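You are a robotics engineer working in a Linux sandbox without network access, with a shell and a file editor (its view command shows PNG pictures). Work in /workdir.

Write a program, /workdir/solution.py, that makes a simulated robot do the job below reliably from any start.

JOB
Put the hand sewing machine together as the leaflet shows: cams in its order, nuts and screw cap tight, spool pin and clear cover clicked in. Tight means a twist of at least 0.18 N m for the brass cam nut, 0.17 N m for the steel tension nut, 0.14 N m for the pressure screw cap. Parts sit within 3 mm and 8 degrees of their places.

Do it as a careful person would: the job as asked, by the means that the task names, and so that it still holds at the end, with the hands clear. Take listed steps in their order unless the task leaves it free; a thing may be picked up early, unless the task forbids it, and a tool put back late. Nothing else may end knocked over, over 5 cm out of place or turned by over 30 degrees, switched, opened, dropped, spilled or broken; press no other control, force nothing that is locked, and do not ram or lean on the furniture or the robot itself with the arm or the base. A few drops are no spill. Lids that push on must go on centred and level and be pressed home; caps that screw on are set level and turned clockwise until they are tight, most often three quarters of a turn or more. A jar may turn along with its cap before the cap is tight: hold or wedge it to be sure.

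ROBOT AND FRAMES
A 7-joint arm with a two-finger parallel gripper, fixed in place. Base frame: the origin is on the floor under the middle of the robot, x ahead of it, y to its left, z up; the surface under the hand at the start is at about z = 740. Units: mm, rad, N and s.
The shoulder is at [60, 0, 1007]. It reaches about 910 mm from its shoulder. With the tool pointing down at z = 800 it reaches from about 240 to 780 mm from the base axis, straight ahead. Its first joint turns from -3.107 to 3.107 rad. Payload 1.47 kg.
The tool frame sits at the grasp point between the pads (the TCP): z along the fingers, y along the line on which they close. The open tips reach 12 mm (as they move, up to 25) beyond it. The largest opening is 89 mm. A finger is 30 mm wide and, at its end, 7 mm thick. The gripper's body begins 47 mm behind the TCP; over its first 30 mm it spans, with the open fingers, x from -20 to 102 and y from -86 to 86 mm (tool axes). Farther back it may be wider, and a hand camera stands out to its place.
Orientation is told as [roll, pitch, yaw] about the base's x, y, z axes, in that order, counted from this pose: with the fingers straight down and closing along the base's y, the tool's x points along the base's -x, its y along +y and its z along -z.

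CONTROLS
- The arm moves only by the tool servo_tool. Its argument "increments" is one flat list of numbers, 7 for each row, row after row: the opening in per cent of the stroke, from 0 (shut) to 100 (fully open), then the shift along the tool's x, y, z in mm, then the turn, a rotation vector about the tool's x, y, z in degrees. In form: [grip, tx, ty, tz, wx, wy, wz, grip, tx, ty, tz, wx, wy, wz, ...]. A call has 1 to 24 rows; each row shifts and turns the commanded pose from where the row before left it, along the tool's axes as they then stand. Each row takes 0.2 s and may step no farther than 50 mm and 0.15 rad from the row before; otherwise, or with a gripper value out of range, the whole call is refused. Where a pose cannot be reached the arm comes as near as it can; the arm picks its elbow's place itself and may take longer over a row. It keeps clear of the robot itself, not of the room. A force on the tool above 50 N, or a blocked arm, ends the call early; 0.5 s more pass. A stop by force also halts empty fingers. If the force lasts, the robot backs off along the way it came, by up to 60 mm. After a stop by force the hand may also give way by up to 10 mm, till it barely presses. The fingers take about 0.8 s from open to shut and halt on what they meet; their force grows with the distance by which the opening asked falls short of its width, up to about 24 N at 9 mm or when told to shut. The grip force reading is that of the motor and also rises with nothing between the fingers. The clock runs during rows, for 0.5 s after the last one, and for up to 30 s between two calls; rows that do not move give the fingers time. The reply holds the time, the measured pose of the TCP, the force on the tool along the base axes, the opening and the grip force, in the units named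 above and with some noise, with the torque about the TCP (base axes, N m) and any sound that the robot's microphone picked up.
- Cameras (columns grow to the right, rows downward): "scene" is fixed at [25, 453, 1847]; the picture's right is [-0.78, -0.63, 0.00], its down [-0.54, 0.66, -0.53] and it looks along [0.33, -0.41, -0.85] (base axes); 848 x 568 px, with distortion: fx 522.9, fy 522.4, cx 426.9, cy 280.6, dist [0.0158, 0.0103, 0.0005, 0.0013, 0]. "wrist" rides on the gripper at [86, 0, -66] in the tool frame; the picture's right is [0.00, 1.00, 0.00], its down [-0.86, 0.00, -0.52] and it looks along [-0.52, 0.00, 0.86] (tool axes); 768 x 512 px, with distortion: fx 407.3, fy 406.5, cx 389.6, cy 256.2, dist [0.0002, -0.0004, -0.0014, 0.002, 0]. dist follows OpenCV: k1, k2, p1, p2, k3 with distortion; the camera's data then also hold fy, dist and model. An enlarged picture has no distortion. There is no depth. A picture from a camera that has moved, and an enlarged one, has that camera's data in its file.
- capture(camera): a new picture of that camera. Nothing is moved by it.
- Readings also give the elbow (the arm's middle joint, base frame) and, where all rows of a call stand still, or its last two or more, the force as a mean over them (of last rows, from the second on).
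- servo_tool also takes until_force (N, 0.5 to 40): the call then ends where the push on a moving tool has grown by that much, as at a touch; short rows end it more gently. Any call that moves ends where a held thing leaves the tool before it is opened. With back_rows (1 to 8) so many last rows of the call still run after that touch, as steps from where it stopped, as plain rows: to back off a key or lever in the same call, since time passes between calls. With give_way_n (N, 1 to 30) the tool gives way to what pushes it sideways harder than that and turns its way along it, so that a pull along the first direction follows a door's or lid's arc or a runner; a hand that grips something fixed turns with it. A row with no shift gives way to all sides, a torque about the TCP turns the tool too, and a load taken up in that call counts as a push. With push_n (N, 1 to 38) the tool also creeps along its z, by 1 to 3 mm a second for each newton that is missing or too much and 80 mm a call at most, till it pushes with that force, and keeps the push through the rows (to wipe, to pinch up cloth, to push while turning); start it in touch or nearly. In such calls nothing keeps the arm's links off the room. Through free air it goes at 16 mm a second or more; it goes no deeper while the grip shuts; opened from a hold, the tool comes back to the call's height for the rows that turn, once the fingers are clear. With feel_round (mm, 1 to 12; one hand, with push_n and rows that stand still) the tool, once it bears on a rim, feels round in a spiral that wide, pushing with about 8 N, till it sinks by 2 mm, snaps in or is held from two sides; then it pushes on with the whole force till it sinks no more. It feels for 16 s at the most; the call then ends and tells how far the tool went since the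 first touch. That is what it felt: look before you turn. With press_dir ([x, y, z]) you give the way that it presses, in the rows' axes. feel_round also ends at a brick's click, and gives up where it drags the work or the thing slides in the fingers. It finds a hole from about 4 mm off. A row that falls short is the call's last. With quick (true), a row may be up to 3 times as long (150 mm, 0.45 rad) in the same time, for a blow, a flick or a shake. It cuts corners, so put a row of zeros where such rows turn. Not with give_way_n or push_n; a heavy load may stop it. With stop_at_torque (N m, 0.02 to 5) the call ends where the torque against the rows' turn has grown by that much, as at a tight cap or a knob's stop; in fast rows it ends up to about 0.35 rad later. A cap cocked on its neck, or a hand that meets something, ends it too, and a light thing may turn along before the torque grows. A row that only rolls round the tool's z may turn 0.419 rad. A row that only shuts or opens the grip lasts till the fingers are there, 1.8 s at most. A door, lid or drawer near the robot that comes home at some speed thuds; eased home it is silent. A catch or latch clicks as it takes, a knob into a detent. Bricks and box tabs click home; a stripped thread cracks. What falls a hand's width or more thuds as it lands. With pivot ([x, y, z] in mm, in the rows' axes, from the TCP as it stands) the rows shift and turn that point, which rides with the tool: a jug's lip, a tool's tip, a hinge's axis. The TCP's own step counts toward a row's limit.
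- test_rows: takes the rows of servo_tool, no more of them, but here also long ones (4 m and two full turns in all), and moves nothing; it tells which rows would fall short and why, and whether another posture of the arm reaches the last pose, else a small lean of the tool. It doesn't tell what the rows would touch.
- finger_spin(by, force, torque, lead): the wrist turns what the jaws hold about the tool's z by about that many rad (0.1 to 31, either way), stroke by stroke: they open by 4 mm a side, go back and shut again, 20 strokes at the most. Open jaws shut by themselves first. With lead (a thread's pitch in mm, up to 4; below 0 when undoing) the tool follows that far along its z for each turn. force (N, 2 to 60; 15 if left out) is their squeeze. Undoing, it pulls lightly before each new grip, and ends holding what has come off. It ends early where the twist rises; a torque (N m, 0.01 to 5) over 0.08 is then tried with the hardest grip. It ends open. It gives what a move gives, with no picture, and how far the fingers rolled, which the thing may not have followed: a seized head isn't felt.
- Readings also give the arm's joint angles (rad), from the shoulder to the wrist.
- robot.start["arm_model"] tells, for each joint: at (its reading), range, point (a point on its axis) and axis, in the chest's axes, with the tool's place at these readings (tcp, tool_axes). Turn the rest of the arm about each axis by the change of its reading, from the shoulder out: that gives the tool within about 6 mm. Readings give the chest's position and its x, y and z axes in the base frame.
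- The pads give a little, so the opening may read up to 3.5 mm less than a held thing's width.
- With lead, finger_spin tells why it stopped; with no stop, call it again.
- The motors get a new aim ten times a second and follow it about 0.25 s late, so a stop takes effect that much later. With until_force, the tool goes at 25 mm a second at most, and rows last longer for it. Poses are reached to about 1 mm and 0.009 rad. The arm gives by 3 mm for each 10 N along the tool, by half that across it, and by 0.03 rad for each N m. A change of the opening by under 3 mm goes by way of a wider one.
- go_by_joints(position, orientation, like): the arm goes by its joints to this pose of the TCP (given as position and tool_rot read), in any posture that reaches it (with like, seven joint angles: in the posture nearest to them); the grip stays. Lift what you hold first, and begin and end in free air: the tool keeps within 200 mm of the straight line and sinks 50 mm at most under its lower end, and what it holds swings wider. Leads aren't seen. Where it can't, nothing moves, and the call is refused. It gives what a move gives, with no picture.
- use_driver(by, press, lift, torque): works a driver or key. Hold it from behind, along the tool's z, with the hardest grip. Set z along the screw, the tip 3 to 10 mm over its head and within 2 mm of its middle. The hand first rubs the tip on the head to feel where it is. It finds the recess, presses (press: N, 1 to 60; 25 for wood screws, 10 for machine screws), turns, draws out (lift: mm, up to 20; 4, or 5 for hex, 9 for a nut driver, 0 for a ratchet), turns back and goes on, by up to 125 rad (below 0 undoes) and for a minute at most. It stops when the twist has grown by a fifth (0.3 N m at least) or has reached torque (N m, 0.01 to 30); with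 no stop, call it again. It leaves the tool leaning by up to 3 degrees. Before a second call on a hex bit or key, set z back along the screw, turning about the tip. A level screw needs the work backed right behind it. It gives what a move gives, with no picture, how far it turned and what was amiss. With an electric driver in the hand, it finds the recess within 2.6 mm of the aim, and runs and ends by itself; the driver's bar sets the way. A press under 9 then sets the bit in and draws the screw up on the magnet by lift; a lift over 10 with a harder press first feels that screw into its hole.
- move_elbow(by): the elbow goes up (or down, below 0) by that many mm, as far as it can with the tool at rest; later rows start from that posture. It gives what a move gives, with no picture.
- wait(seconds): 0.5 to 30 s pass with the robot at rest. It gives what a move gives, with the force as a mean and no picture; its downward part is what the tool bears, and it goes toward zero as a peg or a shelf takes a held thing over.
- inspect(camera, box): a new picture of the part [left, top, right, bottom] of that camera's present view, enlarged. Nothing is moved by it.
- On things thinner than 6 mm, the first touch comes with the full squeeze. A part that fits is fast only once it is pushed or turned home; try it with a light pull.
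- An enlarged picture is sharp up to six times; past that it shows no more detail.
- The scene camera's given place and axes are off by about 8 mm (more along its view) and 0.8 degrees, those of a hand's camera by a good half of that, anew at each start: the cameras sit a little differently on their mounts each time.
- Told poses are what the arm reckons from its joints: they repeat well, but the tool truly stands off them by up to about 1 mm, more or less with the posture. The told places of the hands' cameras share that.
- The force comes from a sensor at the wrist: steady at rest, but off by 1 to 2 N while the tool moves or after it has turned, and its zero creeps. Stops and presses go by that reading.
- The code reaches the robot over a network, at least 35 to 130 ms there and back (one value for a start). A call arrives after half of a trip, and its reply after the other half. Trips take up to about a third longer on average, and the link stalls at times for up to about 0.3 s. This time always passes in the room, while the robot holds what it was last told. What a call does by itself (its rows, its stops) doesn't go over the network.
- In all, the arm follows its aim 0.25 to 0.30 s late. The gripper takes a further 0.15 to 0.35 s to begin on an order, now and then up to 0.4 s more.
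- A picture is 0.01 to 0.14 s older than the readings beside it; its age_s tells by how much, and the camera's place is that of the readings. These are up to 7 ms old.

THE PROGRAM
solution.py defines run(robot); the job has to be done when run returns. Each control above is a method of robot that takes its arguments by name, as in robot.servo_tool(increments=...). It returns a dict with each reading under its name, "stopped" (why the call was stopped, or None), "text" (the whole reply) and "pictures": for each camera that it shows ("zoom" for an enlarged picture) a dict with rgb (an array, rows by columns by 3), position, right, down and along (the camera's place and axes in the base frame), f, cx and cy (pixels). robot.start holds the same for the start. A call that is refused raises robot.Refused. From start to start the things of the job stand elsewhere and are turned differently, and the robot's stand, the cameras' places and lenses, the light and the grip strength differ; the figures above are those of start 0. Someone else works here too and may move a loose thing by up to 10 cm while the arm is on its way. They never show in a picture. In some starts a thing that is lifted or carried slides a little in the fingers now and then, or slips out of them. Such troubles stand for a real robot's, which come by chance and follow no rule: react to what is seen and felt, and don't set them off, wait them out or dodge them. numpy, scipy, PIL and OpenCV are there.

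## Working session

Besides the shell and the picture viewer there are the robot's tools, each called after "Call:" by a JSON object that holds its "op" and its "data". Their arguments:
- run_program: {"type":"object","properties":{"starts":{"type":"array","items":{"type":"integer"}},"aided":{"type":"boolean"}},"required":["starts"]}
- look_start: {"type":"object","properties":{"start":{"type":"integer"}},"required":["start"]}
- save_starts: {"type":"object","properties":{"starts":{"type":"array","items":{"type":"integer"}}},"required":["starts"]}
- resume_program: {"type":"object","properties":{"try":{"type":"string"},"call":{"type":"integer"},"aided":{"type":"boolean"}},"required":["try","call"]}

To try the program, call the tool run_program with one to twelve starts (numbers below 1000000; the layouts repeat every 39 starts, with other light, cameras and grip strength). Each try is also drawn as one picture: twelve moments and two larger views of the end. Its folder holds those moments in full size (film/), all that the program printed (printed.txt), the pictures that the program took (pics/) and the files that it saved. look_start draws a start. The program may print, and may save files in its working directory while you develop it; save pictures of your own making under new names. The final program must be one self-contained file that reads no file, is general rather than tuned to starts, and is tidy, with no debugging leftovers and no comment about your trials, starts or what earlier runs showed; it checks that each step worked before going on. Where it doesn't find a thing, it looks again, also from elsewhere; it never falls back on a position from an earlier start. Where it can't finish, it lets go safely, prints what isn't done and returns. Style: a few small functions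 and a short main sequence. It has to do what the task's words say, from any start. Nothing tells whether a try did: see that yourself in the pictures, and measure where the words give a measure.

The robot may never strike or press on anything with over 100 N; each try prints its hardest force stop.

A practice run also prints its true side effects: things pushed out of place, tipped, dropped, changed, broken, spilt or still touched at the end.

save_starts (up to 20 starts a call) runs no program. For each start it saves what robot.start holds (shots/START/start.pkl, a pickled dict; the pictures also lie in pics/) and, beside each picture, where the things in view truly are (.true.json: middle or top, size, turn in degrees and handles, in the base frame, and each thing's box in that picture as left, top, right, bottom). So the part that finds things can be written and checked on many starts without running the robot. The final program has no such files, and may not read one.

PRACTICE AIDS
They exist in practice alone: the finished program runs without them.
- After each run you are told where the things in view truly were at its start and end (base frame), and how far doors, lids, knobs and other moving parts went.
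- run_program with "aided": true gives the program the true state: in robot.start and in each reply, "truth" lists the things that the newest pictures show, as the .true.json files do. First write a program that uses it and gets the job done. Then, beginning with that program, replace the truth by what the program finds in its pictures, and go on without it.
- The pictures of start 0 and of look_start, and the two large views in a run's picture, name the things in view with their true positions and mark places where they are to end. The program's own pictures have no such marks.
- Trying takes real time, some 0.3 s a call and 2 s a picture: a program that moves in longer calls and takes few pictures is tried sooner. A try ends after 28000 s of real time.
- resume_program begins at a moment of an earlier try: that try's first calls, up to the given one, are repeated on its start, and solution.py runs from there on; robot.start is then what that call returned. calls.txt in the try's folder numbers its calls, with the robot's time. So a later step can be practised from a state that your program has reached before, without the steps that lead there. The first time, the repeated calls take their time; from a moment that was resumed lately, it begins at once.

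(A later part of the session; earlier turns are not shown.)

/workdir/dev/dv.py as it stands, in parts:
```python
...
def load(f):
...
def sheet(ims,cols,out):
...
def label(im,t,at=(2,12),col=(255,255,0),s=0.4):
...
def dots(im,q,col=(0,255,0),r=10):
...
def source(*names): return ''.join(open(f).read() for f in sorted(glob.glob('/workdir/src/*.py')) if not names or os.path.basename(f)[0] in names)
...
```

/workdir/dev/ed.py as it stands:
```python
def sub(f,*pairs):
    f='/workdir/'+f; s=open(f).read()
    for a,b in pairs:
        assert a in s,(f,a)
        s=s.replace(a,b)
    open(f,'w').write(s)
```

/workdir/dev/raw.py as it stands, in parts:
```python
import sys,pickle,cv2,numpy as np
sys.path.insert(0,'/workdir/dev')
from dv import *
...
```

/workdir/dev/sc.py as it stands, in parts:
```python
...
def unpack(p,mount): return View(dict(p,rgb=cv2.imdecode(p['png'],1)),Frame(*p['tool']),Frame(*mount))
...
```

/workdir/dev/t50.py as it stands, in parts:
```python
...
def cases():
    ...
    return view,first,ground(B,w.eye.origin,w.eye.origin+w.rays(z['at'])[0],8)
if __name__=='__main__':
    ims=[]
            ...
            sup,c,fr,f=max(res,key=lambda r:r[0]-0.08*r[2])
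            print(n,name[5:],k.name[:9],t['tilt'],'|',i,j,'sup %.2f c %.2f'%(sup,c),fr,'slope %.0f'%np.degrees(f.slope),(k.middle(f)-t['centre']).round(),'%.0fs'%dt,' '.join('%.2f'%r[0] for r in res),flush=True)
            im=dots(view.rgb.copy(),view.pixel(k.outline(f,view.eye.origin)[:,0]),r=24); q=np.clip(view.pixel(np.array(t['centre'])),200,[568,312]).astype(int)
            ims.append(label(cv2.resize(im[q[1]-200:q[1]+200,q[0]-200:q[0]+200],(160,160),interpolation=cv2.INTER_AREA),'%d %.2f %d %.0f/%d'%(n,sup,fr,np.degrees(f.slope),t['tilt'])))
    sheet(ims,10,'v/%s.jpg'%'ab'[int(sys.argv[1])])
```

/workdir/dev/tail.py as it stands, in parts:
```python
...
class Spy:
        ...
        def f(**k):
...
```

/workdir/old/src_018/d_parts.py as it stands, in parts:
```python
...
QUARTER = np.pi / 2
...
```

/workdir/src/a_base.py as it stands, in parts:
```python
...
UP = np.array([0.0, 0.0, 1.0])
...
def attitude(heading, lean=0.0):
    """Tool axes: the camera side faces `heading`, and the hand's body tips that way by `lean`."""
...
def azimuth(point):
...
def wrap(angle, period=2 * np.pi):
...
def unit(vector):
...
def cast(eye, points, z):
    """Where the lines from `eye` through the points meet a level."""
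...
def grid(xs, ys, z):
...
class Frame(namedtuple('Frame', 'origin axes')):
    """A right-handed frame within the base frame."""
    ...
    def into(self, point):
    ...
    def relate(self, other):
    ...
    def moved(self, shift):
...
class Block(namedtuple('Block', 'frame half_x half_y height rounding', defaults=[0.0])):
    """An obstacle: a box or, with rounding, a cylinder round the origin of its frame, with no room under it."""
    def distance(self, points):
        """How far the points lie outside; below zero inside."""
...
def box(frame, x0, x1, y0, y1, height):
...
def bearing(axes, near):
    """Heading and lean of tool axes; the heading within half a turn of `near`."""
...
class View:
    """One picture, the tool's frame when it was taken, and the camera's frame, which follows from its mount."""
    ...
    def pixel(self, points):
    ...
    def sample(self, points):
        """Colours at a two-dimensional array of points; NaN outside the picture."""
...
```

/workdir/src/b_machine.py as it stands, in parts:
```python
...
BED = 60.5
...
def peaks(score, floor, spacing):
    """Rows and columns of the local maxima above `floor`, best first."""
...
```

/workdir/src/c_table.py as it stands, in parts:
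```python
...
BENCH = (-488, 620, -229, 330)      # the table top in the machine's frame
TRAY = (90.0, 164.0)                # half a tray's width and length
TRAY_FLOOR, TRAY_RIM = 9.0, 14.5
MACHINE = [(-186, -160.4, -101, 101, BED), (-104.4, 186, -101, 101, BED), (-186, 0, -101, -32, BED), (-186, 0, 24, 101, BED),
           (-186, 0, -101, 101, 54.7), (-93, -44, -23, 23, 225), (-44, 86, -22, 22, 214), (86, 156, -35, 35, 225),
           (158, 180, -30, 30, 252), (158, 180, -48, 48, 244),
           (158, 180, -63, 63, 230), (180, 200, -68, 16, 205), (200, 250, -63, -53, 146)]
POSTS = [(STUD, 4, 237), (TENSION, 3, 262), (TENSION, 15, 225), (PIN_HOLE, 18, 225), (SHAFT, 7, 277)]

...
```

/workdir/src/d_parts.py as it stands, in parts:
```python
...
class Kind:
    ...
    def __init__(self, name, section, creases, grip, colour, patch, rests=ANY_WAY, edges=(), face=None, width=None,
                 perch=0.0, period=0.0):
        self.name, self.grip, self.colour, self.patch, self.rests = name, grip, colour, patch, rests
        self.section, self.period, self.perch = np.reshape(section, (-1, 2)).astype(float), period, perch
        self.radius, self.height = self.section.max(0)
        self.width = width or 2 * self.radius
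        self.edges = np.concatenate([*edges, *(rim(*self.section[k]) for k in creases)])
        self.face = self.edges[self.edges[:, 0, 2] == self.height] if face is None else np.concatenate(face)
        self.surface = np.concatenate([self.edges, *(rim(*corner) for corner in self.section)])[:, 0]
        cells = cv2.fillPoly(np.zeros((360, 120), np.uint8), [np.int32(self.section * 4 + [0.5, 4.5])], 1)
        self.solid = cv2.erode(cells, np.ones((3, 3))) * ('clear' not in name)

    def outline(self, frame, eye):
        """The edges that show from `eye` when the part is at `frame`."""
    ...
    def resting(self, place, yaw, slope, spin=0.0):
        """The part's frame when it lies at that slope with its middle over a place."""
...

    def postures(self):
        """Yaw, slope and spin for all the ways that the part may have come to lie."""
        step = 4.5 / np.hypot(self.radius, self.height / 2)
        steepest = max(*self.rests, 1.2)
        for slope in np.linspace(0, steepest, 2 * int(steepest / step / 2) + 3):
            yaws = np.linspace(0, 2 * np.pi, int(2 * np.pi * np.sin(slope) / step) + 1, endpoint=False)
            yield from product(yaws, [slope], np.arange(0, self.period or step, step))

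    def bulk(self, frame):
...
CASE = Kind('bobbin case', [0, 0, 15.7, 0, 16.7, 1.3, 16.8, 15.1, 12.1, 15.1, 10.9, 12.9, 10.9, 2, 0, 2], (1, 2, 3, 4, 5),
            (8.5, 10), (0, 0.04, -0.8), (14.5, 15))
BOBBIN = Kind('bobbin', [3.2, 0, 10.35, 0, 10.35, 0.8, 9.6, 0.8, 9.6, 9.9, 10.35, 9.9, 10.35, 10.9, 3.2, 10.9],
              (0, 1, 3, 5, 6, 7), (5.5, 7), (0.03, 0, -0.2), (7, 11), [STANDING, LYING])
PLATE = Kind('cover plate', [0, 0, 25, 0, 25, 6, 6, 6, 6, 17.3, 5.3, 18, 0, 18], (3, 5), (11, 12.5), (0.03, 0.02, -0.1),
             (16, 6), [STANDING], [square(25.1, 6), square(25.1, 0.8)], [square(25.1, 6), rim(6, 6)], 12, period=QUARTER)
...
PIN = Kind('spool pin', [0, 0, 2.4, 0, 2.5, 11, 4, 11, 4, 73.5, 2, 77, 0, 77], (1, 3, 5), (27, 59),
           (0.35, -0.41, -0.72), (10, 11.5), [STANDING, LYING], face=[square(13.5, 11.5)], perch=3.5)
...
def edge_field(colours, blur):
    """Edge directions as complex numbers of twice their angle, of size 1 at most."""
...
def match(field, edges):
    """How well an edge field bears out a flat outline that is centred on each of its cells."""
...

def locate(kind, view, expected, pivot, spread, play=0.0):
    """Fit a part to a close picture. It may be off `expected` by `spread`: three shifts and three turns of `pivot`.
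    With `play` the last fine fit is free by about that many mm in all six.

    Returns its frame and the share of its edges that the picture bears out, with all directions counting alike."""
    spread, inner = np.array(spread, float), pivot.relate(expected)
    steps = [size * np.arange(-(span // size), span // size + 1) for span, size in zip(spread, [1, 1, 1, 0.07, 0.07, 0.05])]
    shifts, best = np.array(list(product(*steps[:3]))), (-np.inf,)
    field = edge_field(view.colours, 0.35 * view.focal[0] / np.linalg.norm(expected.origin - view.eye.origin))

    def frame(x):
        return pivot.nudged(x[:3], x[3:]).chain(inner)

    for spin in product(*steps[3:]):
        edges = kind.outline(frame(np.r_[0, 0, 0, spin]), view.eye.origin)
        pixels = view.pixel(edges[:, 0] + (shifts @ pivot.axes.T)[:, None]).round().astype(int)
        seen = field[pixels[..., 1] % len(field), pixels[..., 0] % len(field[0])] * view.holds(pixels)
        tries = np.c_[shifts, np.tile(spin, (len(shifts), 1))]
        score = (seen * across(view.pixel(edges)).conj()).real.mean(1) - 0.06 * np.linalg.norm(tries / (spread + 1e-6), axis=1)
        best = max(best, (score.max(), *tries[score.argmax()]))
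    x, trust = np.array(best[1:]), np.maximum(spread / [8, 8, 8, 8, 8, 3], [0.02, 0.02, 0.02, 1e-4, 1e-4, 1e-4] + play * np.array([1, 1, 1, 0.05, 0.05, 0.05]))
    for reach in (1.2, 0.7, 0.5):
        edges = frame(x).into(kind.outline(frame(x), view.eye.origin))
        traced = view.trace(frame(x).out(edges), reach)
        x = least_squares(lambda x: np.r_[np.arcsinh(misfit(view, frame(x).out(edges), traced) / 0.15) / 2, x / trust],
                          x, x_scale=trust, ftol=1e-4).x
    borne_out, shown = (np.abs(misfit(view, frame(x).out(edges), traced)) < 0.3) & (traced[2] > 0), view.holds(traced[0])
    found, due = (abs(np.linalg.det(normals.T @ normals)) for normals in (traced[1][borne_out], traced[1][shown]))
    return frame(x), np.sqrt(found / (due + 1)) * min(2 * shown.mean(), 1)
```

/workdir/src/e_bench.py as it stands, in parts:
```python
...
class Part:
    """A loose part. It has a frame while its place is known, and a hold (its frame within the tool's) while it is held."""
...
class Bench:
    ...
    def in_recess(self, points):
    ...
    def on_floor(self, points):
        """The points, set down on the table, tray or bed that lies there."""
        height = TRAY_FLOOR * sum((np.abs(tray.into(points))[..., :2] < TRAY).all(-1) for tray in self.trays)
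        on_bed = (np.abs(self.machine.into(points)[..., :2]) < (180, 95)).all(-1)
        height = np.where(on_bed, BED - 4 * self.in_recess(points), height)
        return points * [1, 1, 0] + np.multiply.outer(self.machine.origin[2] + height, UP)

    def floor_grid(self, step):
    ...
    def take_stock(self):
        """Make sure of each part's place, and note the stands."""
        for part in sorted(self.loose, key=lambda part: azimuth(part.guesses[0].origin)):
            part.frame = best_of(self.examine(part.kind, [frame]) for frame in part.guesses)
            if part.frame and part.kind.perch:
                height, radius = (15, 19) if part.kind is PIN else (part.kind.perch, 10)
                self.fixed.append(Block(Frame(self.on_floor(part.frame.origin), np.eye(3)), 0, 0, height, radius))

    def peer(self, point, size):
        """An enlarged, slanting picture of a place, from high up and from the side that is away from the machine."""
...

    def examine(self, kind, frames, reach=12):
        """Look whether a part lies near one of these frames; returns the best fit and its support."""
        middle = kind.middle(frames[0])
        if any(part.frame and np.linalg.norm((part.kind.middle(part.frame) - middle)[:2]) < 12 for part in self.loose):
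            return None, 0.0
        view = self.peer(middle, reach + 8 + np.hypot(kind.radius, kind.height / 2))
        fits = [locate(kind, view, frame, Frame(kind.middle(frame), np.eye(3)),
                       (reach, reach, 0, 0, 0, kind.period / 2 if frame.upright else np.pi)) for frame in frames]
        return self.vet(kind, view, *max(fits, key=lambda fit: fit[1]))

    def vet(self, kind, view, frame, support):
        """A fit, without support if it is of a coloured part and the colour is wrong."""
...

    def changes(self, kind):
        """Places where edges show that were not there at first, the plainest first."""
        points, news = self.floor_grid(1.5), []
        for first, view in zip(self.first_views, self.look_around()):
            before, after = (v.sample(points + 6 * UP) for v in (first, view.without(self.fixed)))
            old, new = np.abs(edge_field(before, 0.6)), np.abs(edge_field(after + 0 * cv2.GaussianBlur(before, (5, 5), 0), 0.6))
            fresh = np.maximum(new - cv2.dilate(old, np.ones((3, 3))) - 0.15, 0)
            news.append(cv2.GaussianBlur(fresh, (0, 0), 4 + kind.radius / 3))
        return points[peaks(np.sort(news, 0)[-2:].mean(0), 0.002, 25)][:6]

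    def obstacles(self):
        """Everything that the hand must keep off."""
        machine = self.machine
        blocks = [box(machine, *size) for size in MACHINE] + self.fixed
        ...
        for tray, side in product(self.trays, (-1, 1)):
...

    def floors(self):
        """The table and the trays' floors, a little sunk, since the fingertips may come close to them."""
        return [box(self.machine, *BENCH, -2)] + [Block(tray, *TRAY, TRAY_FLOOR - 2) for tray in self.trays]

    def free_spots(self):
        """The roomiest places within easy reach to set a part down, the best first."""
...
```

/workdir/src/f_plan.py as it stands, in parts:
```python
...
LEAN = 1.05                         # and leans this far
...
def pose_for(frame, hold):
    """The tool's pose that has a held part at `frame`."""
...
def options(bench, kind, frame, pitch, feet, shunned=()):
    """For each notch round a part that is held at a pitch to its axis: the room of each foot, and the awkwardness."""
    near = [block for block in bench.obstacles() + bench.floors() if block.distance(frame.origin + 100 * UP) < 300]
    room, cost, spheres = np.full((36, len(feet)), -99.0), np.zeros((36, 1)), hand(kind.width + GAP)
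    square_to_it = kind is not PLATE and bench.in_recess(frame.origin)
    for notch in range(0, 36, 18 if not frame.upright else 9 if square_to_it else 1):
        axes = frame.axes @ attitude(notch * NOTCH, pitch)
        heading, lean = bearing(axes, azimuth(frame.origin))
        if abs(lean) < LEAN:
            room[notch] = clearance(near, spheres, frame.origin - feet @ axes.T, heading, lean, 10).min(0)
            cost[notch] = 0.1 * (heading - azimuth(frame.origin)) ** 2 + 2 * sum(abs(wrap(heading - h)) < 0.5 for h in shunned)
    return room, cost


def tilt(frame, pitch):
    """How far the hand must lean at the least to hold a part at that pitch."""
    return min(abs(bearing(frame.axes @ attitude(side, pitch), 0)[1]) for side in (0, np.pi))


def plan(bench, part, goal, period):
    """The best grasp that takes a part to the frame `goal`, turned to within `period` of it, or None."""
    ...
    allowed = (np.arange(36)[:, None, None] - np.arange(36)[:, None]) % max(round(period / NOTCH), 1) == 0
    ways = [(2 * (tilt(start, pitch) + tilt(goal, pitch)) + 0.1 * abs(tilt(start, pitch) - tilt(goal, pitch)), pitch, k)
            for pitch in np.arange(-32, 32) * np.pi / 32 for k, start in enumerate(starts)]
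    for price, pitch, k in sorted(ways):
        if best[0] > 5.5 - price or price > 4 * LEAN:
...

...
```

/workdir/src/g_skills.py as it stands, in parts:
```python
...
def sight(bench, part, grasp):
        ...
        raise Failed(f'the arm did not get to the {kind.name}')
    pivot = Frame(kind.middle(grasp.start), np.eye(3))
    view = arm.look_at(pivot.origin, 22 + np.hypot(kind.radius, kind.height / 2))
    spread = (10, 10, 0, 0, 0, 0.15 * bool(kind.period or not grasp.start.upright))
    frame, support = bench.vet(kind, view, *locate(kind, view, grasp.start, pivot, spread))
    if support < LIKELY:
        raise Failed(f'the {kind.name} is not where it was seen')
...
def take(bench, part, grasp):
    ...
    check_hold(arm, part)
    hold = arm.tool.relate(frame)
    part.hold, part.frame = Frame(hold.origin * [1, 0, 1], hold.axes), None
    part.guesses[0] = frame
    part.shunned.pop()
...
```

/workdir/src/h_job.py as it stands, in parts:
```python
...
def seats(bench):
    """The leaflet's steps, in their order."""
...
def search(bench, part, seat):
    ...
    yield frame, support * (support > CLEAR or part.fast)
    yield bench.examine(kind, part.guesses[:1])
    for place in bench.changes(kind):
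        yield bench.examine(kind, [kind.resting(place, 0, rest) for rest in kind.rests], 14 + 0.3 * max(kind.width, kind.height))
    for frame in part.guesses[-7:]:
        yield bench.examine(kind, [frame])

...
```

View /workdir/v/a.jpg

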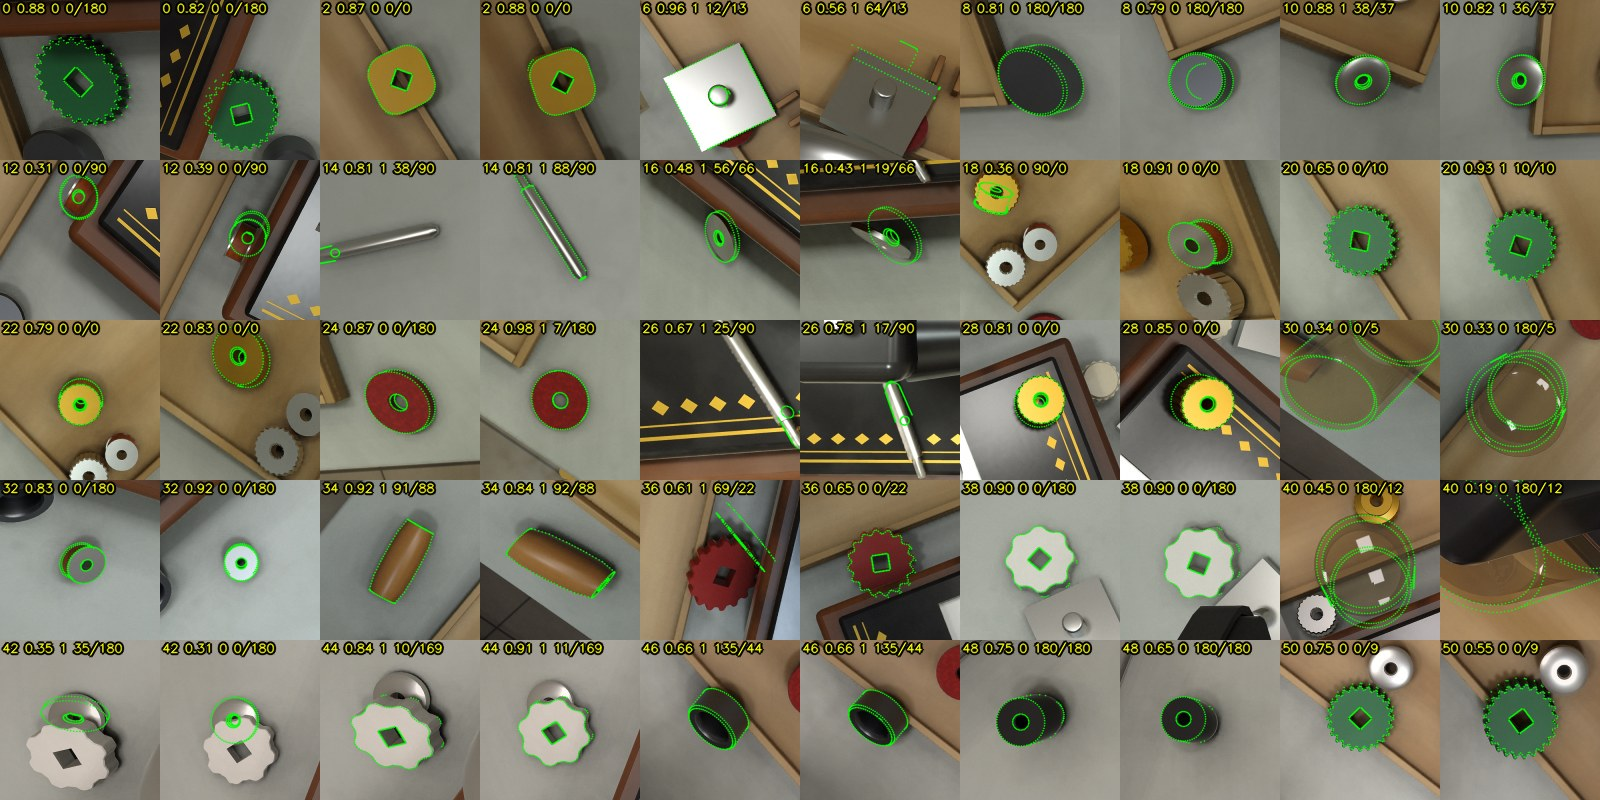

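View /workdir/v/b.jpg

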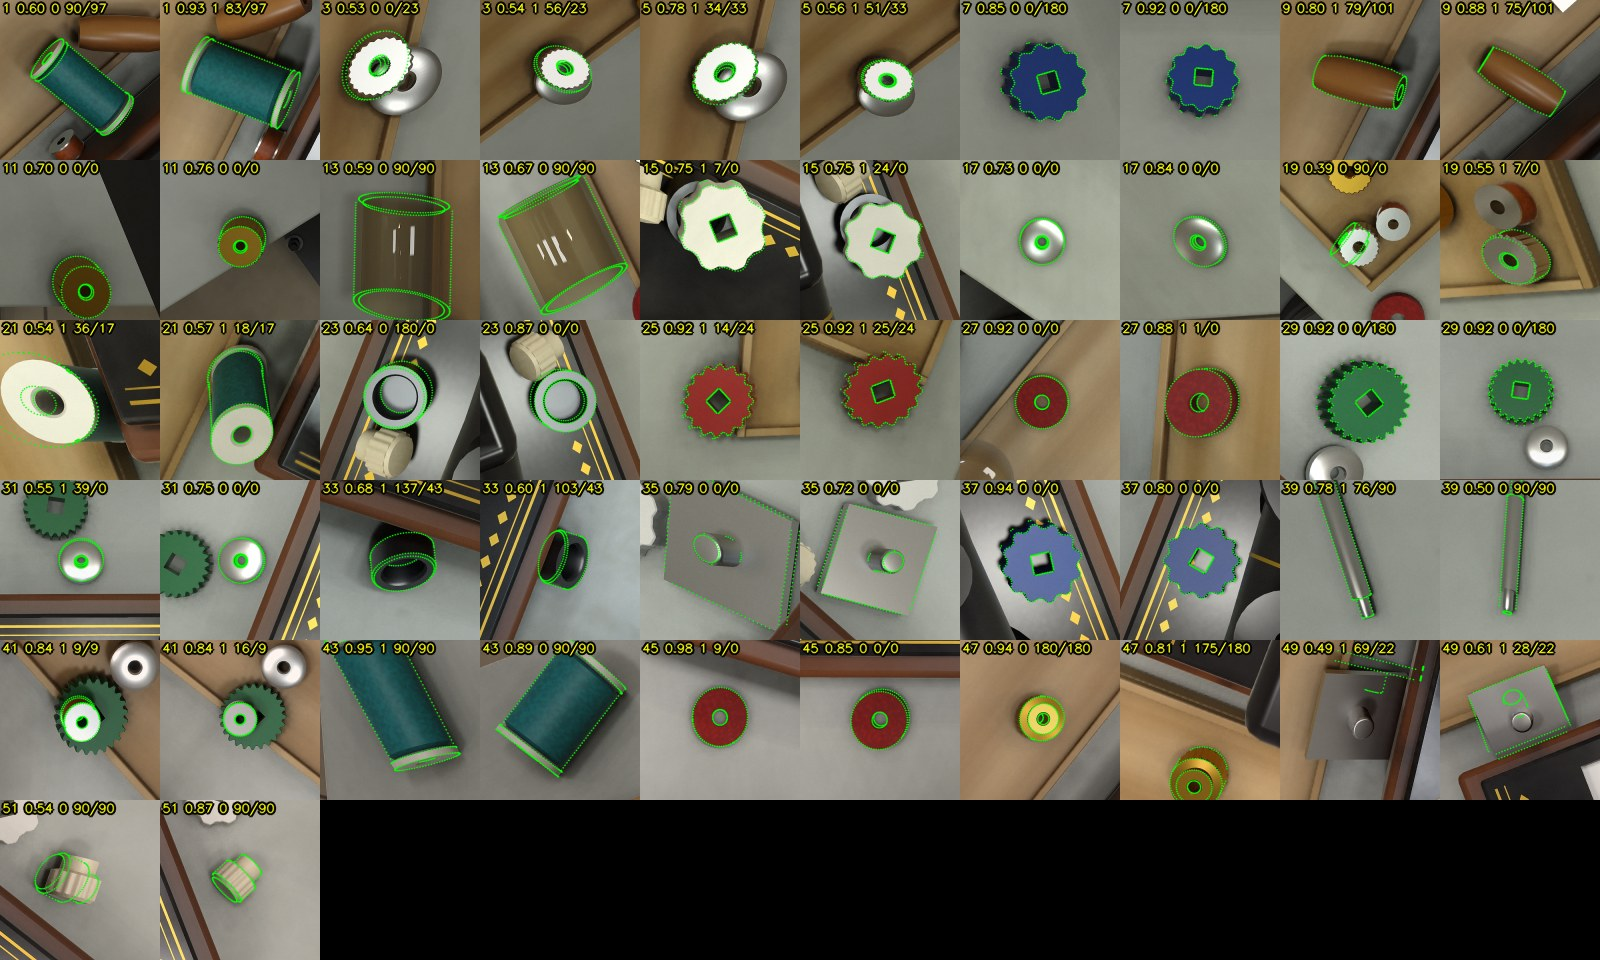

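```bash
cd /workdir && cat > /tmp/e2.py <<'E'
import sys; sys.path.insert(0,'/workdir/dev')
from ed import sub
sub('src/c_table.py',
('''MACHINE = [(-186, -160.4, -101, 101, BED), (-104.4, 186, -101, 101, BED), (-186, 0, -101, -32, BED), (-186, 0, 24, 101, BED),
           (-186, 0, -101, 101, 54.7), (-93, -44, -23, 23, 225), (-44, 86, -22, 22, 214), (86, 156, -35, 35, 225),
           (158, 180, -30, 30, 252), (158, 180, -48, 48, 244),
           (158, 180, -63, 63, 230), (180, 200, -68, 16, 205), (200, 250, -63, -53, 146)]
''','''BASE = [(-186, -160.4, -101, 101, BED), (-104.4, 186, -101, 101, BED), (-186, 0, -101, -32, BED), (-186, 0, 24, 101, BED),
        (-186, 0, -101, 101, 54.7)]
BODY = [(-93, -44, -23, 23, 225), (-44, 86, -22, 22, 214), (86, 156, -35, 35, 225)]
WHEEL = [(158, 180, -30, 30, 252), (158, 180, -48, 48, 244), (158, 180, -63, 63, 230), (180, 200, -68, 16, 205),
         (200, 250, -63, -53, 146)]
MACHINE = BASE + BODY + WHEEL       # boxes: from and to along x, from and to along y, and height
'''))
sub('src/d_parts.py',
('''        self.width = width or 2 * self.radius
''','''        self.width, self.size = width or 2 * self.radius, np.hypot(self.radius, self.height / 2)
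'''),
('''    def postures(self):
        """Yaw, slope and spin for all the ways that the part may have come to lie."""
        step = 4.5 / np.hypot(self.radius, self.height / 2)
        steepest = max(*self.rests, 1.2)
        for slope in np.linspace(0, steepest, 2 * int(steepest / step / 2) + 3):
            yaws = np.linspace(0, 2 * np.pi, int(2 * np.pi * np.sin(slope) / step) + 1, endpoint=False)
            yield from product(yaws, [slope], np.arange(0, self.period or step, step))
''','''    def postures(self):
        """Yaw, slope and spin for all the ways that the part may have come to lie."""
        step, steepest = 4.5 / self.size, np.pi if self is PIN else max(*self.rests, 0.8 if self.period else 1.3)
        for slope in np.linspace(0, steepest, 2 * int(steepest / step / 2) + 3):
            yaws = np.linspace(0, 2 * np.pi, int(2 * np.pi * np.sin(slope) / step) + 1, endpoint=False)
            yield from product(yaws, [slope], np.arange(0, self.period or step, step))
'''),
('''def locate(kind''','''def rough_fits(kind, views, old_views, place):
    """A part's likeliest postures near a place, each as one frame from each view. Edges of the old views count against."""
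    span = np.arange(-int(38 + kind.size), int(38 + kind.size) + 1)
    shifts, tries, fits = grid(span, span, 0), [], []
    fields = [edge_field(view.sample(place + shifts + 8 * UP), 1.2) - 0.7 * edge_field(old.sample(place + shifts + 8 * UP), 1.0)
              for view, old in zip(views, old_views)]
    for frame in (kind.resting(place, *posture) for posture in kind.postures()):
        scores = [match(field, cast(view.eye.origin, kind.outline(frame, view.eye.origin), place[2] + 8) - place)
                  for view, field in zip(views, fields)]
        tries.append((sum(map(np.max, scores)), [frame.moved(shifts.reshape(-1, 3)[score.argmax()]) for score in scores]))
    tries = [frames for _, frames in sorted(tries, key=lambda attempt: -attempt[0])]
    for frames in tries:
        if len(fits) < 4 and all(frames[0].axes[:, 2] @ other[0].axes[:, 2] < 0.85 for other in fits):
            fits.append(frames)
    return fits + [next(frames for frames in tries if abs(frames[0].slope - rest) < 0.01) for rest in kind.rests]


def locate(kind'''))
sub('src/e_bench.py',
('''        """The points, set down on the table, tray or bed that lies there."""
        height = TRAY_FLOOR * sum((np.abs(tray.into(points))[..., :2] < TRAY).all(-1) for tray in self.trays)
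        on_bed = (np.abs(self.machine.into(points)[..., :2]) < (180, 95)).all(-1)
        height = np.where(on_bed, BED - 4 * self.in_recess(points), height)
        return points * [1, 1, 0] + np.multiply.outer(self.machine.origin[2] + height, UP)
''','''        """The points, set down on the table, tray or machine that lies there."""
        height = TRAY_FLOOR * sum((np.abs(tray.into(points))[..., :2] < TRAY).all(-1) for tray in self.trays)
        x, y, _ = np.moveaxis(self.machine.into(points), -1, 0)
        for x0, x1, y0, y1, top in [(-175, 175, -90, 90, BED - 4 * self.in_recess(points)), *BODY]:
            height = np.where((x0 < x) & (x < x1) & (y0 < y) & (y < y1), top, height)
        return points * [1, 1, 0] + np.multiply.outer(self.machine.origin[2] + height, UP)

    def settle(self, kind, view, frame):
        """A fit, levelled if it is nearly so, and slid along the line of sight on to what it rests on."""
        askew, hinge = wrap(frame.slope, QUARTER), unit(np.cross(frame.axes[:, 2], UP))
        axes = Rotation.from_rotvec(hinge * askew * (abs(askew) < 0.17)).as_matrix() @ frame.axes
        frame = Frame(kind.middle(frame) - axes[:, 2] * kind.height / 2, axes)
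        foot = kind.foot(frame)
        feet = cast(view.eye.origin, foot, foot[2] + np.arange(-15, 15, 0.1)[:, None])
        off = np.abs(self.on_floor(feet) - feet)[:, 2] + 0.1 * np.abs(feet - foot)[:, 2]
        return frame.moved(feet[off.argmin()] - foot) if off.min() < 1.5 else frame
'''),
('''    def examine(self, kind, frames, reach=12):
        """Look whether a part lies near one of these frames; returns the best fit and its support."""
        middle = kind.middle(frames[0])
        if any(part.frame and np.linalg.norm((part.kind.middle(part.frame) - middle)[:2]) < 12 for part in self.loose):
            return None, 0.0
        view = self.peer(middle, reach + 8 + np.hypot(kind.radius, kind.height / 2))
        fits = [locate(kind, view, frame, Frame(kind.middle(frame), np.eye(3)),
                       (reach, reach, 0, 0, 0, kind.period / 2 if frame.upright else np.pi)) for frame in frames]
        return self.vet(kind, view, *max(fits, key=lambda fit: fit[1]))
''','''    def examine(self, kind, frame):
        """Look whether a part lies near a frame; returns the best fit and its support."""
        middle = kind.middle(frame)
        if any(part.frame and np.linalg.norm((part.kind.middle(part.frame) - middle)[:2]) < 12 for part in self.loose):
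            return None, 0.0
        spread = (12, 12, 0, 0, 0, kind.period / 2 if frame.upright else 0.3)
        return self.refit(kind, self.peer(middle, 20 + kind.size), frame, spread)

    def refit(self, kind, view, frame, spread):
        """The fit of a part that lies about, and its support. Its slope is fitted too if it may lie aslant."""
        aslant = spread[3] > 0 or abs(wrap(frame.slope, QUARTER)) > 0.01
        frame, support = self.vet(kind, view, *locate(kind, view, frame, Frame(kind.middle(frame), np.eye(3)), spread, 0.6 * aslant))
        return self.settle(kind, view, frame) if aslant else frame, support

    def scrutinise(self, kind, place, lookouts):
        """The best fit of a part that lies anyhow near a place, and its support in two of these lookouts."""
        views, best = [], (None, 0.0)
        for number in lookouts:
            self.arm.place_eye(*self.lookouts[number])
            views.append(self.arm.look_at(place + kind.size / 2 * UP, 35 + kind.size))
        for frames in rough_fits(kind, views, [self.first_views[number] for number in lookouts], place):
            fits = sorted((self.refit(kind, view, frame, (2, 2, 0, 0.07, 0.07, 0.1 * bool(kind.period)))
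                           for view, frame in zip(views, frames)), key=lambda fit: -fit[1])
            best = max(best, (fits[0][0], (fits[0][1] + fits[1][1]) / 2), key=lambda fit: fit[1])
        return best
'''),
('''self.examine(part.kind, [frame])''','''self.examine(part.kind, frame)'''),
('''        """Places where edges show that were not there at first, the plainest first."""''','''        """Places where edges show that were not there at first, the plainest first, with the lookouts that show them best."""'''),
('''        return points[peaks(np.sort(news, 0)[-2:].mean(0), 0.002, 25)][:6]
''','''        news = np.stack(news, -1)
        spots = peaks(np.sort(news)[..., -2:].mean(-1), 0.002, 25)
        return list(zip(points[spots], np.argsort(-news[spots])[:, :3]))[:5]
'''))
sub('src/g_skills.py',
('''    pivot = Frame(kind.middle(grasp.start), np.eye(3))
    view = arm.look_at(pivot.origin, 22 + np.hypot(kind.radius, kind.height / 2))
    spread = (10, 10, 0, 0, 0, 0.15 * bool(kind.period or not grasp.start.upright))
    frame, support = bench.vet(kind, view, *locate(kind, view, grasp.start, pivot, spread))
''','''    spread = (10, 10, 0, 0, 0, 0.15 * bool(kind.period or not grasp.start.upright))
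    frame, support = bench.refit(kind, arm.look_at(kind.middle(grasp.start), 22 + kind.size), grasp.start, spread)
'''),
('''    hold = arm.tool.relate(frame)
    part.hold, part.frame = Frame(hold.origin * [1, 0, 1], hold.axes), None
''','''    part.hold, part.frame = Frame(arm.tool.into(frame.origin) * [1, 0, 1], grasp.hold.axes), None
'''))
sub('src/h_job.py',
('''    yield bench.examine(kind, part.guesses[:1])
    for place in bench.changes(kind):
        yield bench.examine(kind, [kind.resting(place, 0, rest) for rest in kind.rests], 14 + 0.3 * max(kind.width, kind.height))
''','''    yield bench.examine(kind, part.guesses[0])
    for place, lookouts in bench.changes(kind):
        yield bench.scrutinise(kind, place, lookouts)
'''),
('''bench.examine(kind, [frame])''','''bench.examine(kind, frame)'''))
E
python3 /tmp/e2.py && cat > dev/t51.py <<'E'
from t50 import *
class FakeArm:
    def __init__(s,S): s.S=S; s.used=[]
    def place_eye(s,i): s.i=i
    def look_at(s,p,size):
        best=None
        for z in s.S['looks'][s.i]['zooms']:
            v=View(dict(z,rgb=np.zeros((1,1,3),np.uint8)),Frame(*z['tool']),Frame(*s.S['mount'])); d=np.abs((v.pixel(p)-[384,256])/[1.5,1]).max()
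            if best is None or d<best[0]: best=(d,z)
        s.used.append((s.i,int(best[0]),unpack(best[1],s.S['mount']))); return s.used[-1][2]
def rig(B,s):
    B.arm=FakeArm(s); B.lookouts=[(i,) for i in range(10)]; B.first_views=[unpack(l['first'],s['mount']) for l in s['looks']]
    B.look_around=lambda:[unpack(l['view'],s['mount']) for l in s['looks']]
_peaks=peaks
def all_changes(B,k):
    src=source('e'); i=src.index('    def changes('); j=src.index('    def obstacles(')
    import textwrap; G=dict(globals()); exec(textwrap.dedent(src[i:j]).replace('[:5]','[:30]'),G); return G['changes'](B,k)
if __name__=='__main__':
    ims=[]; only=[int(a) for a in sys.argv[2:]]
    for n,(name,B,s,k,t,hits) in enumerate(cases()):
        if (only and n not in only[int(sys.argv[1])::2]) or (not only and n%2!=int(sys.argv[1])) or not hits: continue
        rig(B,s); ch=all_changes(B,k); d=[np.linalg.norm((p-t['centre'])[:2]) for p,_ in ch]; r=int(np.argmin(d))
        t0=time.time(); f,sup=B.scrutinise(k,*ch[r]); dt=time.time()-t0
        if f is None: print(n,name,k.name,'none'); continue
        print(n,name[5:],k.name[:9],t['tilt'],'| rank',r,'%.0f'%d[r],[u[:2] for u in B.arm.used],'sup %.2f'%sup,'slope %.0f'%np.degrees(f.slope),(k.middle(f)-t['centre']).round(),'%.0fs'%dt,flush=True)
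        for _,_,view in B.arm.used:
            im=dots(view.rgb.copy(),view.pixel(k.outline(f,view.eye.origin)[:,0]),r=24); q=np.clip(view.pixel(np.array(t['centre'])),200,[568,312]).astype(int)
            ims.append(label(cv2.resize(im[q[1]-200:q[1]+200,q[0]-200:q[0]+200],(160,160),interpolation=cv2.INTER_AREA),'%d %.2f %.0f/%d'%(n,sup,np.degrees(f.slope),t['tilt'])))
    sheet(ims,9,'v/%s.jpg'%'ab'[int(sys.argv[1])])
E
export OMP_NUM_THREADS=1; (python3 dev/t51.py 0 > /tmp/o0 2>&1 & python3 dev/t51.py 1 > /tmp/o1 2>&1; wait); sort -n /tmp/o0 /tmp/o1
```

```text
0 4_15 green cam 180 | rank 2 18 [(7, 19), (1, 104), (4, 5)] sup 0.89 slope 0 [-1. -1.  0.] 6s
1 4_15 thread sp 97 | rank 1 25 [(3, 10), (5, 22), (2, 0)] sup 0.95 slope 90 [ 0.  0. -3.] 6s
2 4_15 yellow ca 0 | rank 3 28 [(8, 6), (9, 15), (4, 294)] sup 0.82 slope 0 [-2. -1. -4.] 6s
3 4_15 tension d 23 | rank 7 16 [(8, 5), (7, 57), (4, 64)] sup 0.67 slope 34 [-0.  0.  3.] 2s
5 4_15 steel ten 33 | rank 7 4 [(7, 57), (8, 8), (4, 67)] sup 0.76 slope 34 [ 0. -1.  0.] 2s
6 4_15 cover pla 13 | rank 6 26 [(8, 15), (9, 15), (1, 17)] sup 0.76 slope 10 [-0.  1. -2.] 13s
7 4_15 blue cam 180 | rank 0 8 [(2, 35), (0, 33), (1, 36)] sup 0.90 slope 0 [-1. -1.  0.] 6s
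8 4_7 bobbin ca 180 | rank 3 14 [(7, 17), (2, 18), (4, 33)] sup 0.89 slope 180 [ 0. -1.  1.] 4s
9 4_7 crank han 101 | rank 5 17 [(3, 13), (5, 25), (2, 18)] sup 0.88 slope 76 [-0. -0.  1.] 4s
10 4_7 tension d 37 | rank 6 15 [(4, 11), (1, 6), (7, 14)] sup 0.79 slope 33 [ 0. -0.  1.] 2s
11 4_7 brass cam 0 | rank 0 9 [(8, 70), (4, 57), (1, 51)] sup 0.78 slope 0 [-0. -1. -0.] 3s
12 4_7 bobbin 90 | rank 8 5 [(5, 20), (4, 168), (2, 16)] sup 0.38 slope 0 [ 3. -3. -4.] 2s
13 4_7 clear cov 90 | rank 2 15 [(6, 56), (9, 23), (8, 73)] sup 0.67 slope 90 [-1. -1.  0.] 19s
14 4_7 spool pin 90 | rank 1 6 [(0, 8), (1, 18), (3, 146)] sup 0.76 slope 90 [14.  6.  0.] 14s
15 6_15 white cam 0 | rank 5 26 [(5, 6), (1, 10), (6, 27)] sup 0.68 slope 0 [  2.  -8. -14.] 6s
16 6_15 tension d 66 | rank 7 17 [(4, 6), (7, 7), (3, 20)] sup 0.57 slope 0 [-47. -67. -10.] 1s
17 6_15 tension d 0 | rank 0 3 [(3, 13), (4, 6), (1, 33)] sup 0.80 slope 0 [ 0. -1.  1.] 1s
18 6_15 bobbin 0 | rank 1 10 [(3, 5), (7, 75), (2, 16)] sup 0.66 slope 0 [-1. -1. -0.] 2s
19 6_15 steel ten 0 | rank 1 18 [(3, 7), (7, 77), (2, 17)] sup 0.62 slope 0 [-0.  1.  1.] 2s
20 6_15 green cam 10 | rank 2 17 [(8, 21), (9, 42), (1, 25)] sup 0.93 slope 11 [-0. -0.  0.] 6s
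21 6_15 thread sp 17 | rank 4 29 [(5, 73), (4, 103), (2, 80)] sup 0.70 slope 16 [-3. -3. -6.] 6s
22 6_15 brass cam 0 | rank 2 5 [(3, 10), (2, 3), (7, 234)] sup 0.77 slope 0 [ 0. -0.  1.] 3s
23 6_7 bobbin ca 0 | rank 2 20 [(1, 7), (2, 5), (0, 16)] sup 0.88 slope 0 [ 1. -0.  2.] 3s
24 6_7 spool fel 180 | rank 0 6 [(7, 12), (2, 9), (4, 7)] sup 0.87 slope 0 [ 0. -1.  1.] 2s
25 6_7 red cam 24 | rank 1 19 [(4, 18), (7, 5), (1, 17)] sup 0.92 slope 23 [-0.  1.  0.] 6s
26 6_7 spool pin 90 | rank 3 13 [(0, 10), (1, 24), (2, 36)] sup 0.59 slope 90 [  4. -10.   1.] 13s
27 7_15 spool fel 0 | rank 3 11 [(3, 15), (7, 23), (2, 12)] sup 0.96 slope 0 [-0. -1.  1.] 2s
28 7_15 brass cam 0 | rank 6 15 [(2, 8), (3, 15), (5, 16)] sup 0.82 slope 0 [-0. -1.  0.] 2s
29 7_15 green cam 180 | rank 0 7 [(3, 62), (0, 60), (2, 50)] sup 0.96 slope 0 [ 0. -1.  0.] 6s
30 7_15 clear cov 5 | rank 4 21 [(3, 11), (7, 214), (2, 44)] sup 0.48 slope 0 [-1.  0. -3.] 21s
31 7_15 tension d 0 | rank 0 40 [(3, 30), (2, 84), (0, 67)] sup 0.65 slope 0 [ 0. -1.  0.] 1s
32 7_15 bobbin 180 | rank 2 4 [(4, 9), (7, 7), (8, 12)] sup 0.87 slope 0 [-1.  0. -1.] 2s
33 7_7 bobbin ca 43 | rank 3 12 [(2, 4), (1, 5), (8, 0)] sup 0.79 slope 43 [-0. -1.  0.] 3s
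34 7_7 crank han 88 | rank 0 3 [(7, 39), (3, 16), (2, 222)] sup 0.85 slope 90 [-0. -1.  0.] 4s
35 7_7 cover pla 0 | rank 1 41 [(0, 22), (3, 65), (2, 21)] sup 0.85 slope 0 [ 0. -1.  0.] 12s
36 7_7 red cam 22 | rank 5 9 [(5, 48), (2, 23), (3, 15)] sup 0.81 slope 19 [-1. -1. -0.] 6s
37 7_7 blue cam 0 | rank 4 16 [(2, 24), (1, 18), (0, 15)] sup 0.92 slope 0 [-0. -0.  1.] 6s
38 7_7 white cam 180 | rank 1 6 [(0, 24), (3, 55), (2, 27)] sup 0.91 slope 0 [-1. -1.  0.] 6s
39 7_7 spool pin 90 | rank 1 9 [(6, 40), (0, 62), (2, 62)] sup 0.64 slope 90 [ 9.  5. -0.] 14s
40 9_15 clear cov 12 | rank 3 26 [(2, 12), (0, 40), (7, 45)] sup 0.40 slope 15 [ 5.  6. -7.] 20s
41 9_15 bobbin 9 | rank 7 9 [(9, 28), (8, 46), (4, 128)] sup 0.71 slope 0 [  2. -13. -12.] 2s
42 9_15 tension d 180 | rank 1 4 [(8, 79), (1, 8), (0, 7)] sup 0.38 slope 25 [ 1. -6.  6.] 1s
43 9_15 thread sp 90 | rank 0 16 [(7, 31), (2, 44), (4, 38)] sup 0.93 slope 90 [2. 0. 1.] 6s
44 9_15 white cam 169 | rank 1 14 [(8, 90), (1, 22), (0, 10)] sup 0.92 slope 11 [2. 0. 0.] 6s
45 9_15 spool fel 0 | rank 3 3 [(4, 10), (0, 14), (7, 14)] sup 0.88 slope 0 [ 1. -1.  1.] 2s
46 9_7 bobbin ca 44 | rank 2 11 [(9, 3), (8, 4), (1, 144)] sup 0.84 slope 44 [ 2. -1.  1.] 3s
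47 9_7 brass cam 180 | rank 3 1 [(3, 13), (2, 6), (0, 11)] sup 0.93 slope 180 [1. 1. 1.] 3s
48 9_7 spring cu 180 | rank 0 1 [(9, 83), (1, 9), (0, 1)] sup 0.72 slope 180 [3. 1. 0.] 3s
49 9_7 cover pla 22 | rank 5 4 [(5, 7), (2, 13), (3, 25)] sup 0.64 slope 26 [1. 8. 3.] 12s
50 9_7 green cam 9 | rank 4 15 [(8, 17), (9, 13), (1, 37)] sup 0.94 slope 0 [-0.  0. -3.] 6s
51 9_7 screw cap 90 | rank 1 6 [(3, 15), (2, 13), (0, 14)] sup 0.58 slope 90 [-2.  6.  0.] 3s
```

```bash
cd /workdir && export OMP_NUM_THREADS=1; (python3 dev/t51.py 0 12 14 26 39 49 51 30 21 > /tmp/o0 2>&1 & python3 dev/t51.py 1 12 14 26 39 49 51 30 21 > /tmp/o1 2>&1; wait); python3 dev/mont.py v/c.jpg 1 1 0 v/a.jpg v/b.jpg
```

```text
(no output)
```

View /workdir/v/c.jpg

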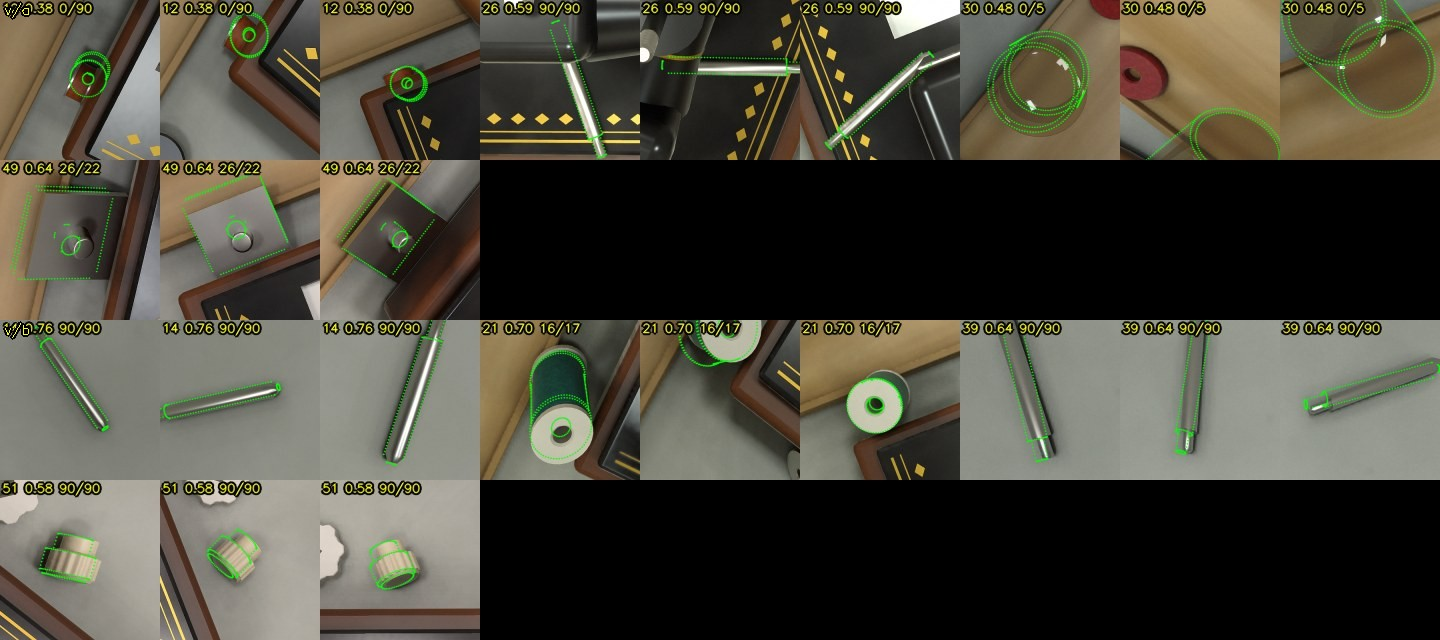

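```bash
cd /workdir && cat > /tmp/e3.py <<'E'
import sys; sys.path.insert(0,'/workdir/dev')
from ed import sub
sub('src/e_bench.py',
('''        """The table and the trays' floors, a little sunk, since the fingertips may come close to them."""
        return [box(self.machine, *BENCH, -2)] + [Block(tray, *TRAY, TRAY_FLOOR - 2) for tray in self.trays]
''','''        return [box(self.machine, *BENCH, 0)] + [Block(tray, *TRAY, TRAY_FLOOR) for tray in self.trays]
'''))
sub('src/f_plan.py',
('''    near = [block for block in bench.obstacles() + bench.floors() if block.distance(frame.origin + 100 * UP) < 300]
''','''    foot = kind.foot(frame)         # the fingertips may come closer to what the part rests on
    near = [block._replace(height=block.height - 2 * (abs(block.frame.origin[2] + block.height - foot[2]) < 1.5))
            for block in bench.obstacles() + bench.floors() if block.distance(foot + 100 * UP) < 300]
'''),
('''range(0, 36, 18 if not frame.upright else 9 if square_to_it else 1)''','''range(0, 36, 9 if square_to_it else 1)'''),
('''        if abs(lean) < LEAN:
''','''        if abs(lean) < LEAN and abs(axes[2, 1]) < 0.09:
'''),
('''    square_to_it = kind is not PLATE and bench.in_recess(frame.origin)''','''    square_to_it = kind is not PLATE and frame.slope < 0.1 and bench.in_recess(frame.origin)'''),
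('''def tilt(frame, pitch):
    """How far the hand must lean at the least to hold a part at that pitch."""
    return min(abs(bearing(frame.axes @ attitude(side, pitch), 0)[1]) for side in (0, np.pi))


''',''),
('''    ways = [(2 * (tilt(start, pitch) + tilt(goal, pitch)) + 0.1 * abs(tilt(start, pitch) - tilt(goal, pitch)), pitch, k)
            for pitch in np.arange(-32, 32) * np.pi / 32 for k, start in enumerate(starts)]
''','''    ways = []
    for pitch, k in product(np.arange(-32, 32) * np.pi / 32, range(len(starts))):
        leans = np.abs(abs(pitch) - np.array([starts[k].slope, goal.slope]))
        ways.append((2 * leans.sum() + 0.1 * np.ptp(leans), pitch, k))
'''))
E
python3 /tmp/e3.py && cat > dev/t52.py <<'E'
from t51 import *
F='dev/fits52_%s.pkl'%sys.argv[1]
fits=pickle.load(open(F,'rb')) if os.path.exists(F) else {}
for n,(name,B,s,k,t,hits) in enumerate(cases()):
    if n%2!=int(sys.argv[1]) or not hits or n in (12,16,15,41,42,3): continue
    if n not in fits:
        rig(B,s); ch=all_changes(B,k); r=int(np.argmin([np.linalg.norm((p-t['centre'])[:2]) for p,_ in ch])); fits[n]=tuple(B.scrutinise(k,*ch[r])[0])
    B.cams=order; seat=next(x for x in seats(B) if x.kind is k); part=Part(k); part.frame=Frame(*fits[n]); B.loose=[Part(PLATE)]*(k in(CASE,BOBBIN,PLATE))
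    t0=time.time(); g=plan(B,part,seat.frame.moved(max(seat.slack-4,1)*seat.frame.axes[:,2]),k.period); tag='direct'
    if not g:
        tag='NONE'
        for rest,place in product(k.rests,B.free_spots()):
            g=plan(B,part,k.resting(place,azimuth(place),rest),0)
            if g: tag='via %.0f'%np.degrees(rest); break
    print(n,k.name,B.machine.into(k.middle(part.frame)).round(),'%.0f'%np.degrees(part.frame.slope),tag,g and 'lean %.2f %.2f'%(pose_for(g.start,g.hold)[2],pose_for(g.goal,g.hold)[2]),'%.1fs'%(time.time()-t0),flush=True)
pickle.dump(fits,open(F,'wb'))
E
export OMP_NUM_THREADS=1; (python3 dev/t52.py 0 > /tmp/o0 2>&1 & python3 dev/t52.py 1 > /tmp/o1 2>&1; wait); sort -n /tmp/o0 /tmp/o1 | grep -v "direct lean -\?0.00 -\?0.00"
```

```text
1 thread spool [-218.  -45.   24.] 90 via 90 lean -0.00 -0.00 5.2s
5 steel tension nut [444. -84.  19.] 34 direct lean -0.30 0.29 0.7s
6 cover plate [299.  -0.  23.] 10 direct lean 0.12 0.29 0.7s
7 blue cam [ 88. 287.   4.] 0 direct lean 0.29 0.29 1.8s
8 bobbin case [-188. -161.    8.] 180 via 90 lean 0.59 -0.98 1.0s
9 crank handle [-218.  -17.   24.] 76 direct lean 0.25 -0.00 0.1s
10 tension disc [ 275. -163.    9.] 33 NONE None 5.3s
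13 clear cover [261.  48.  27.] 90 via 90 lean 0.00 -0.00 5.2s
14 spool pin [-22. 220.   4.] 90 NONE None 6.0s
18 bobbin [-242. -154.   14.] 0 direct lean 0.29 0.29 0.9s
19 steel tension nut [-245. -177.   15.] 0 direct lean 0.20 0.20 1.4s
20 green cam [283.  40.  17.] 11 direct lean 0.38 0.20 0.6s
21 thread spool [-201.  -80.   31.] 16 direct lean 0.03 0.29 1.3s
23 bobbin case [-35.  66.  68.] 0 direct lean 0.20 0.20 1.1s
25 red cam [ 257. -170.   12.] 23 direct lean -0.69 -0.29 0.5s
26 spool pin [-78. -49.  65.] 90 NONE None 6.3s
32 bobbin [ 118. -144.    5.] 0 direct lean 0.29 0.29 1.4s
33 bobbin case [  61. -117.   16.] 43 direct lean -0.26 0.49 0.3s
35 cover plate [-111.  151.    9.] 0 direct lean 0.29 0.29 0.8s
36 red cam [-201.  -57.   11.] 19 NONE None 6.8s
37 blue cam [63. 59. 64.] 0 direct lean 0.29 0.29 1.7s
39 spool pin [-263.  248.    4.] 90 via 90 lean -0.39 -0.39 6.2s
40 clear cover [-215.   28.   36.] 15 direct lean -0.05 0.20 0.3s
43 thread spool [-450. -169.   15.] 90 direct lean 0.69 -0.88 1.1s
44 white cam [-40. 156.   8.] 11 direct lean -0.08 0.10 0.3s
46 bobbin case [277.  -7.  16.] 44 direct lean 0.12 0.88 0.3s
47 brass cam nut [-251.   48.   16.] 180 via 180 lean -0.00 -0.00 4.7s
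48 spring cup [ 35. 307.   8.] 180 via 90 lean 0.59 -0.98 1.0s
49 cover plate [-211.  -57.   19.] 26 direct lean -0.05 0.39 0.9s
51 screw cap [-106.  135.   12.] 90 NONE None 11.7s
```

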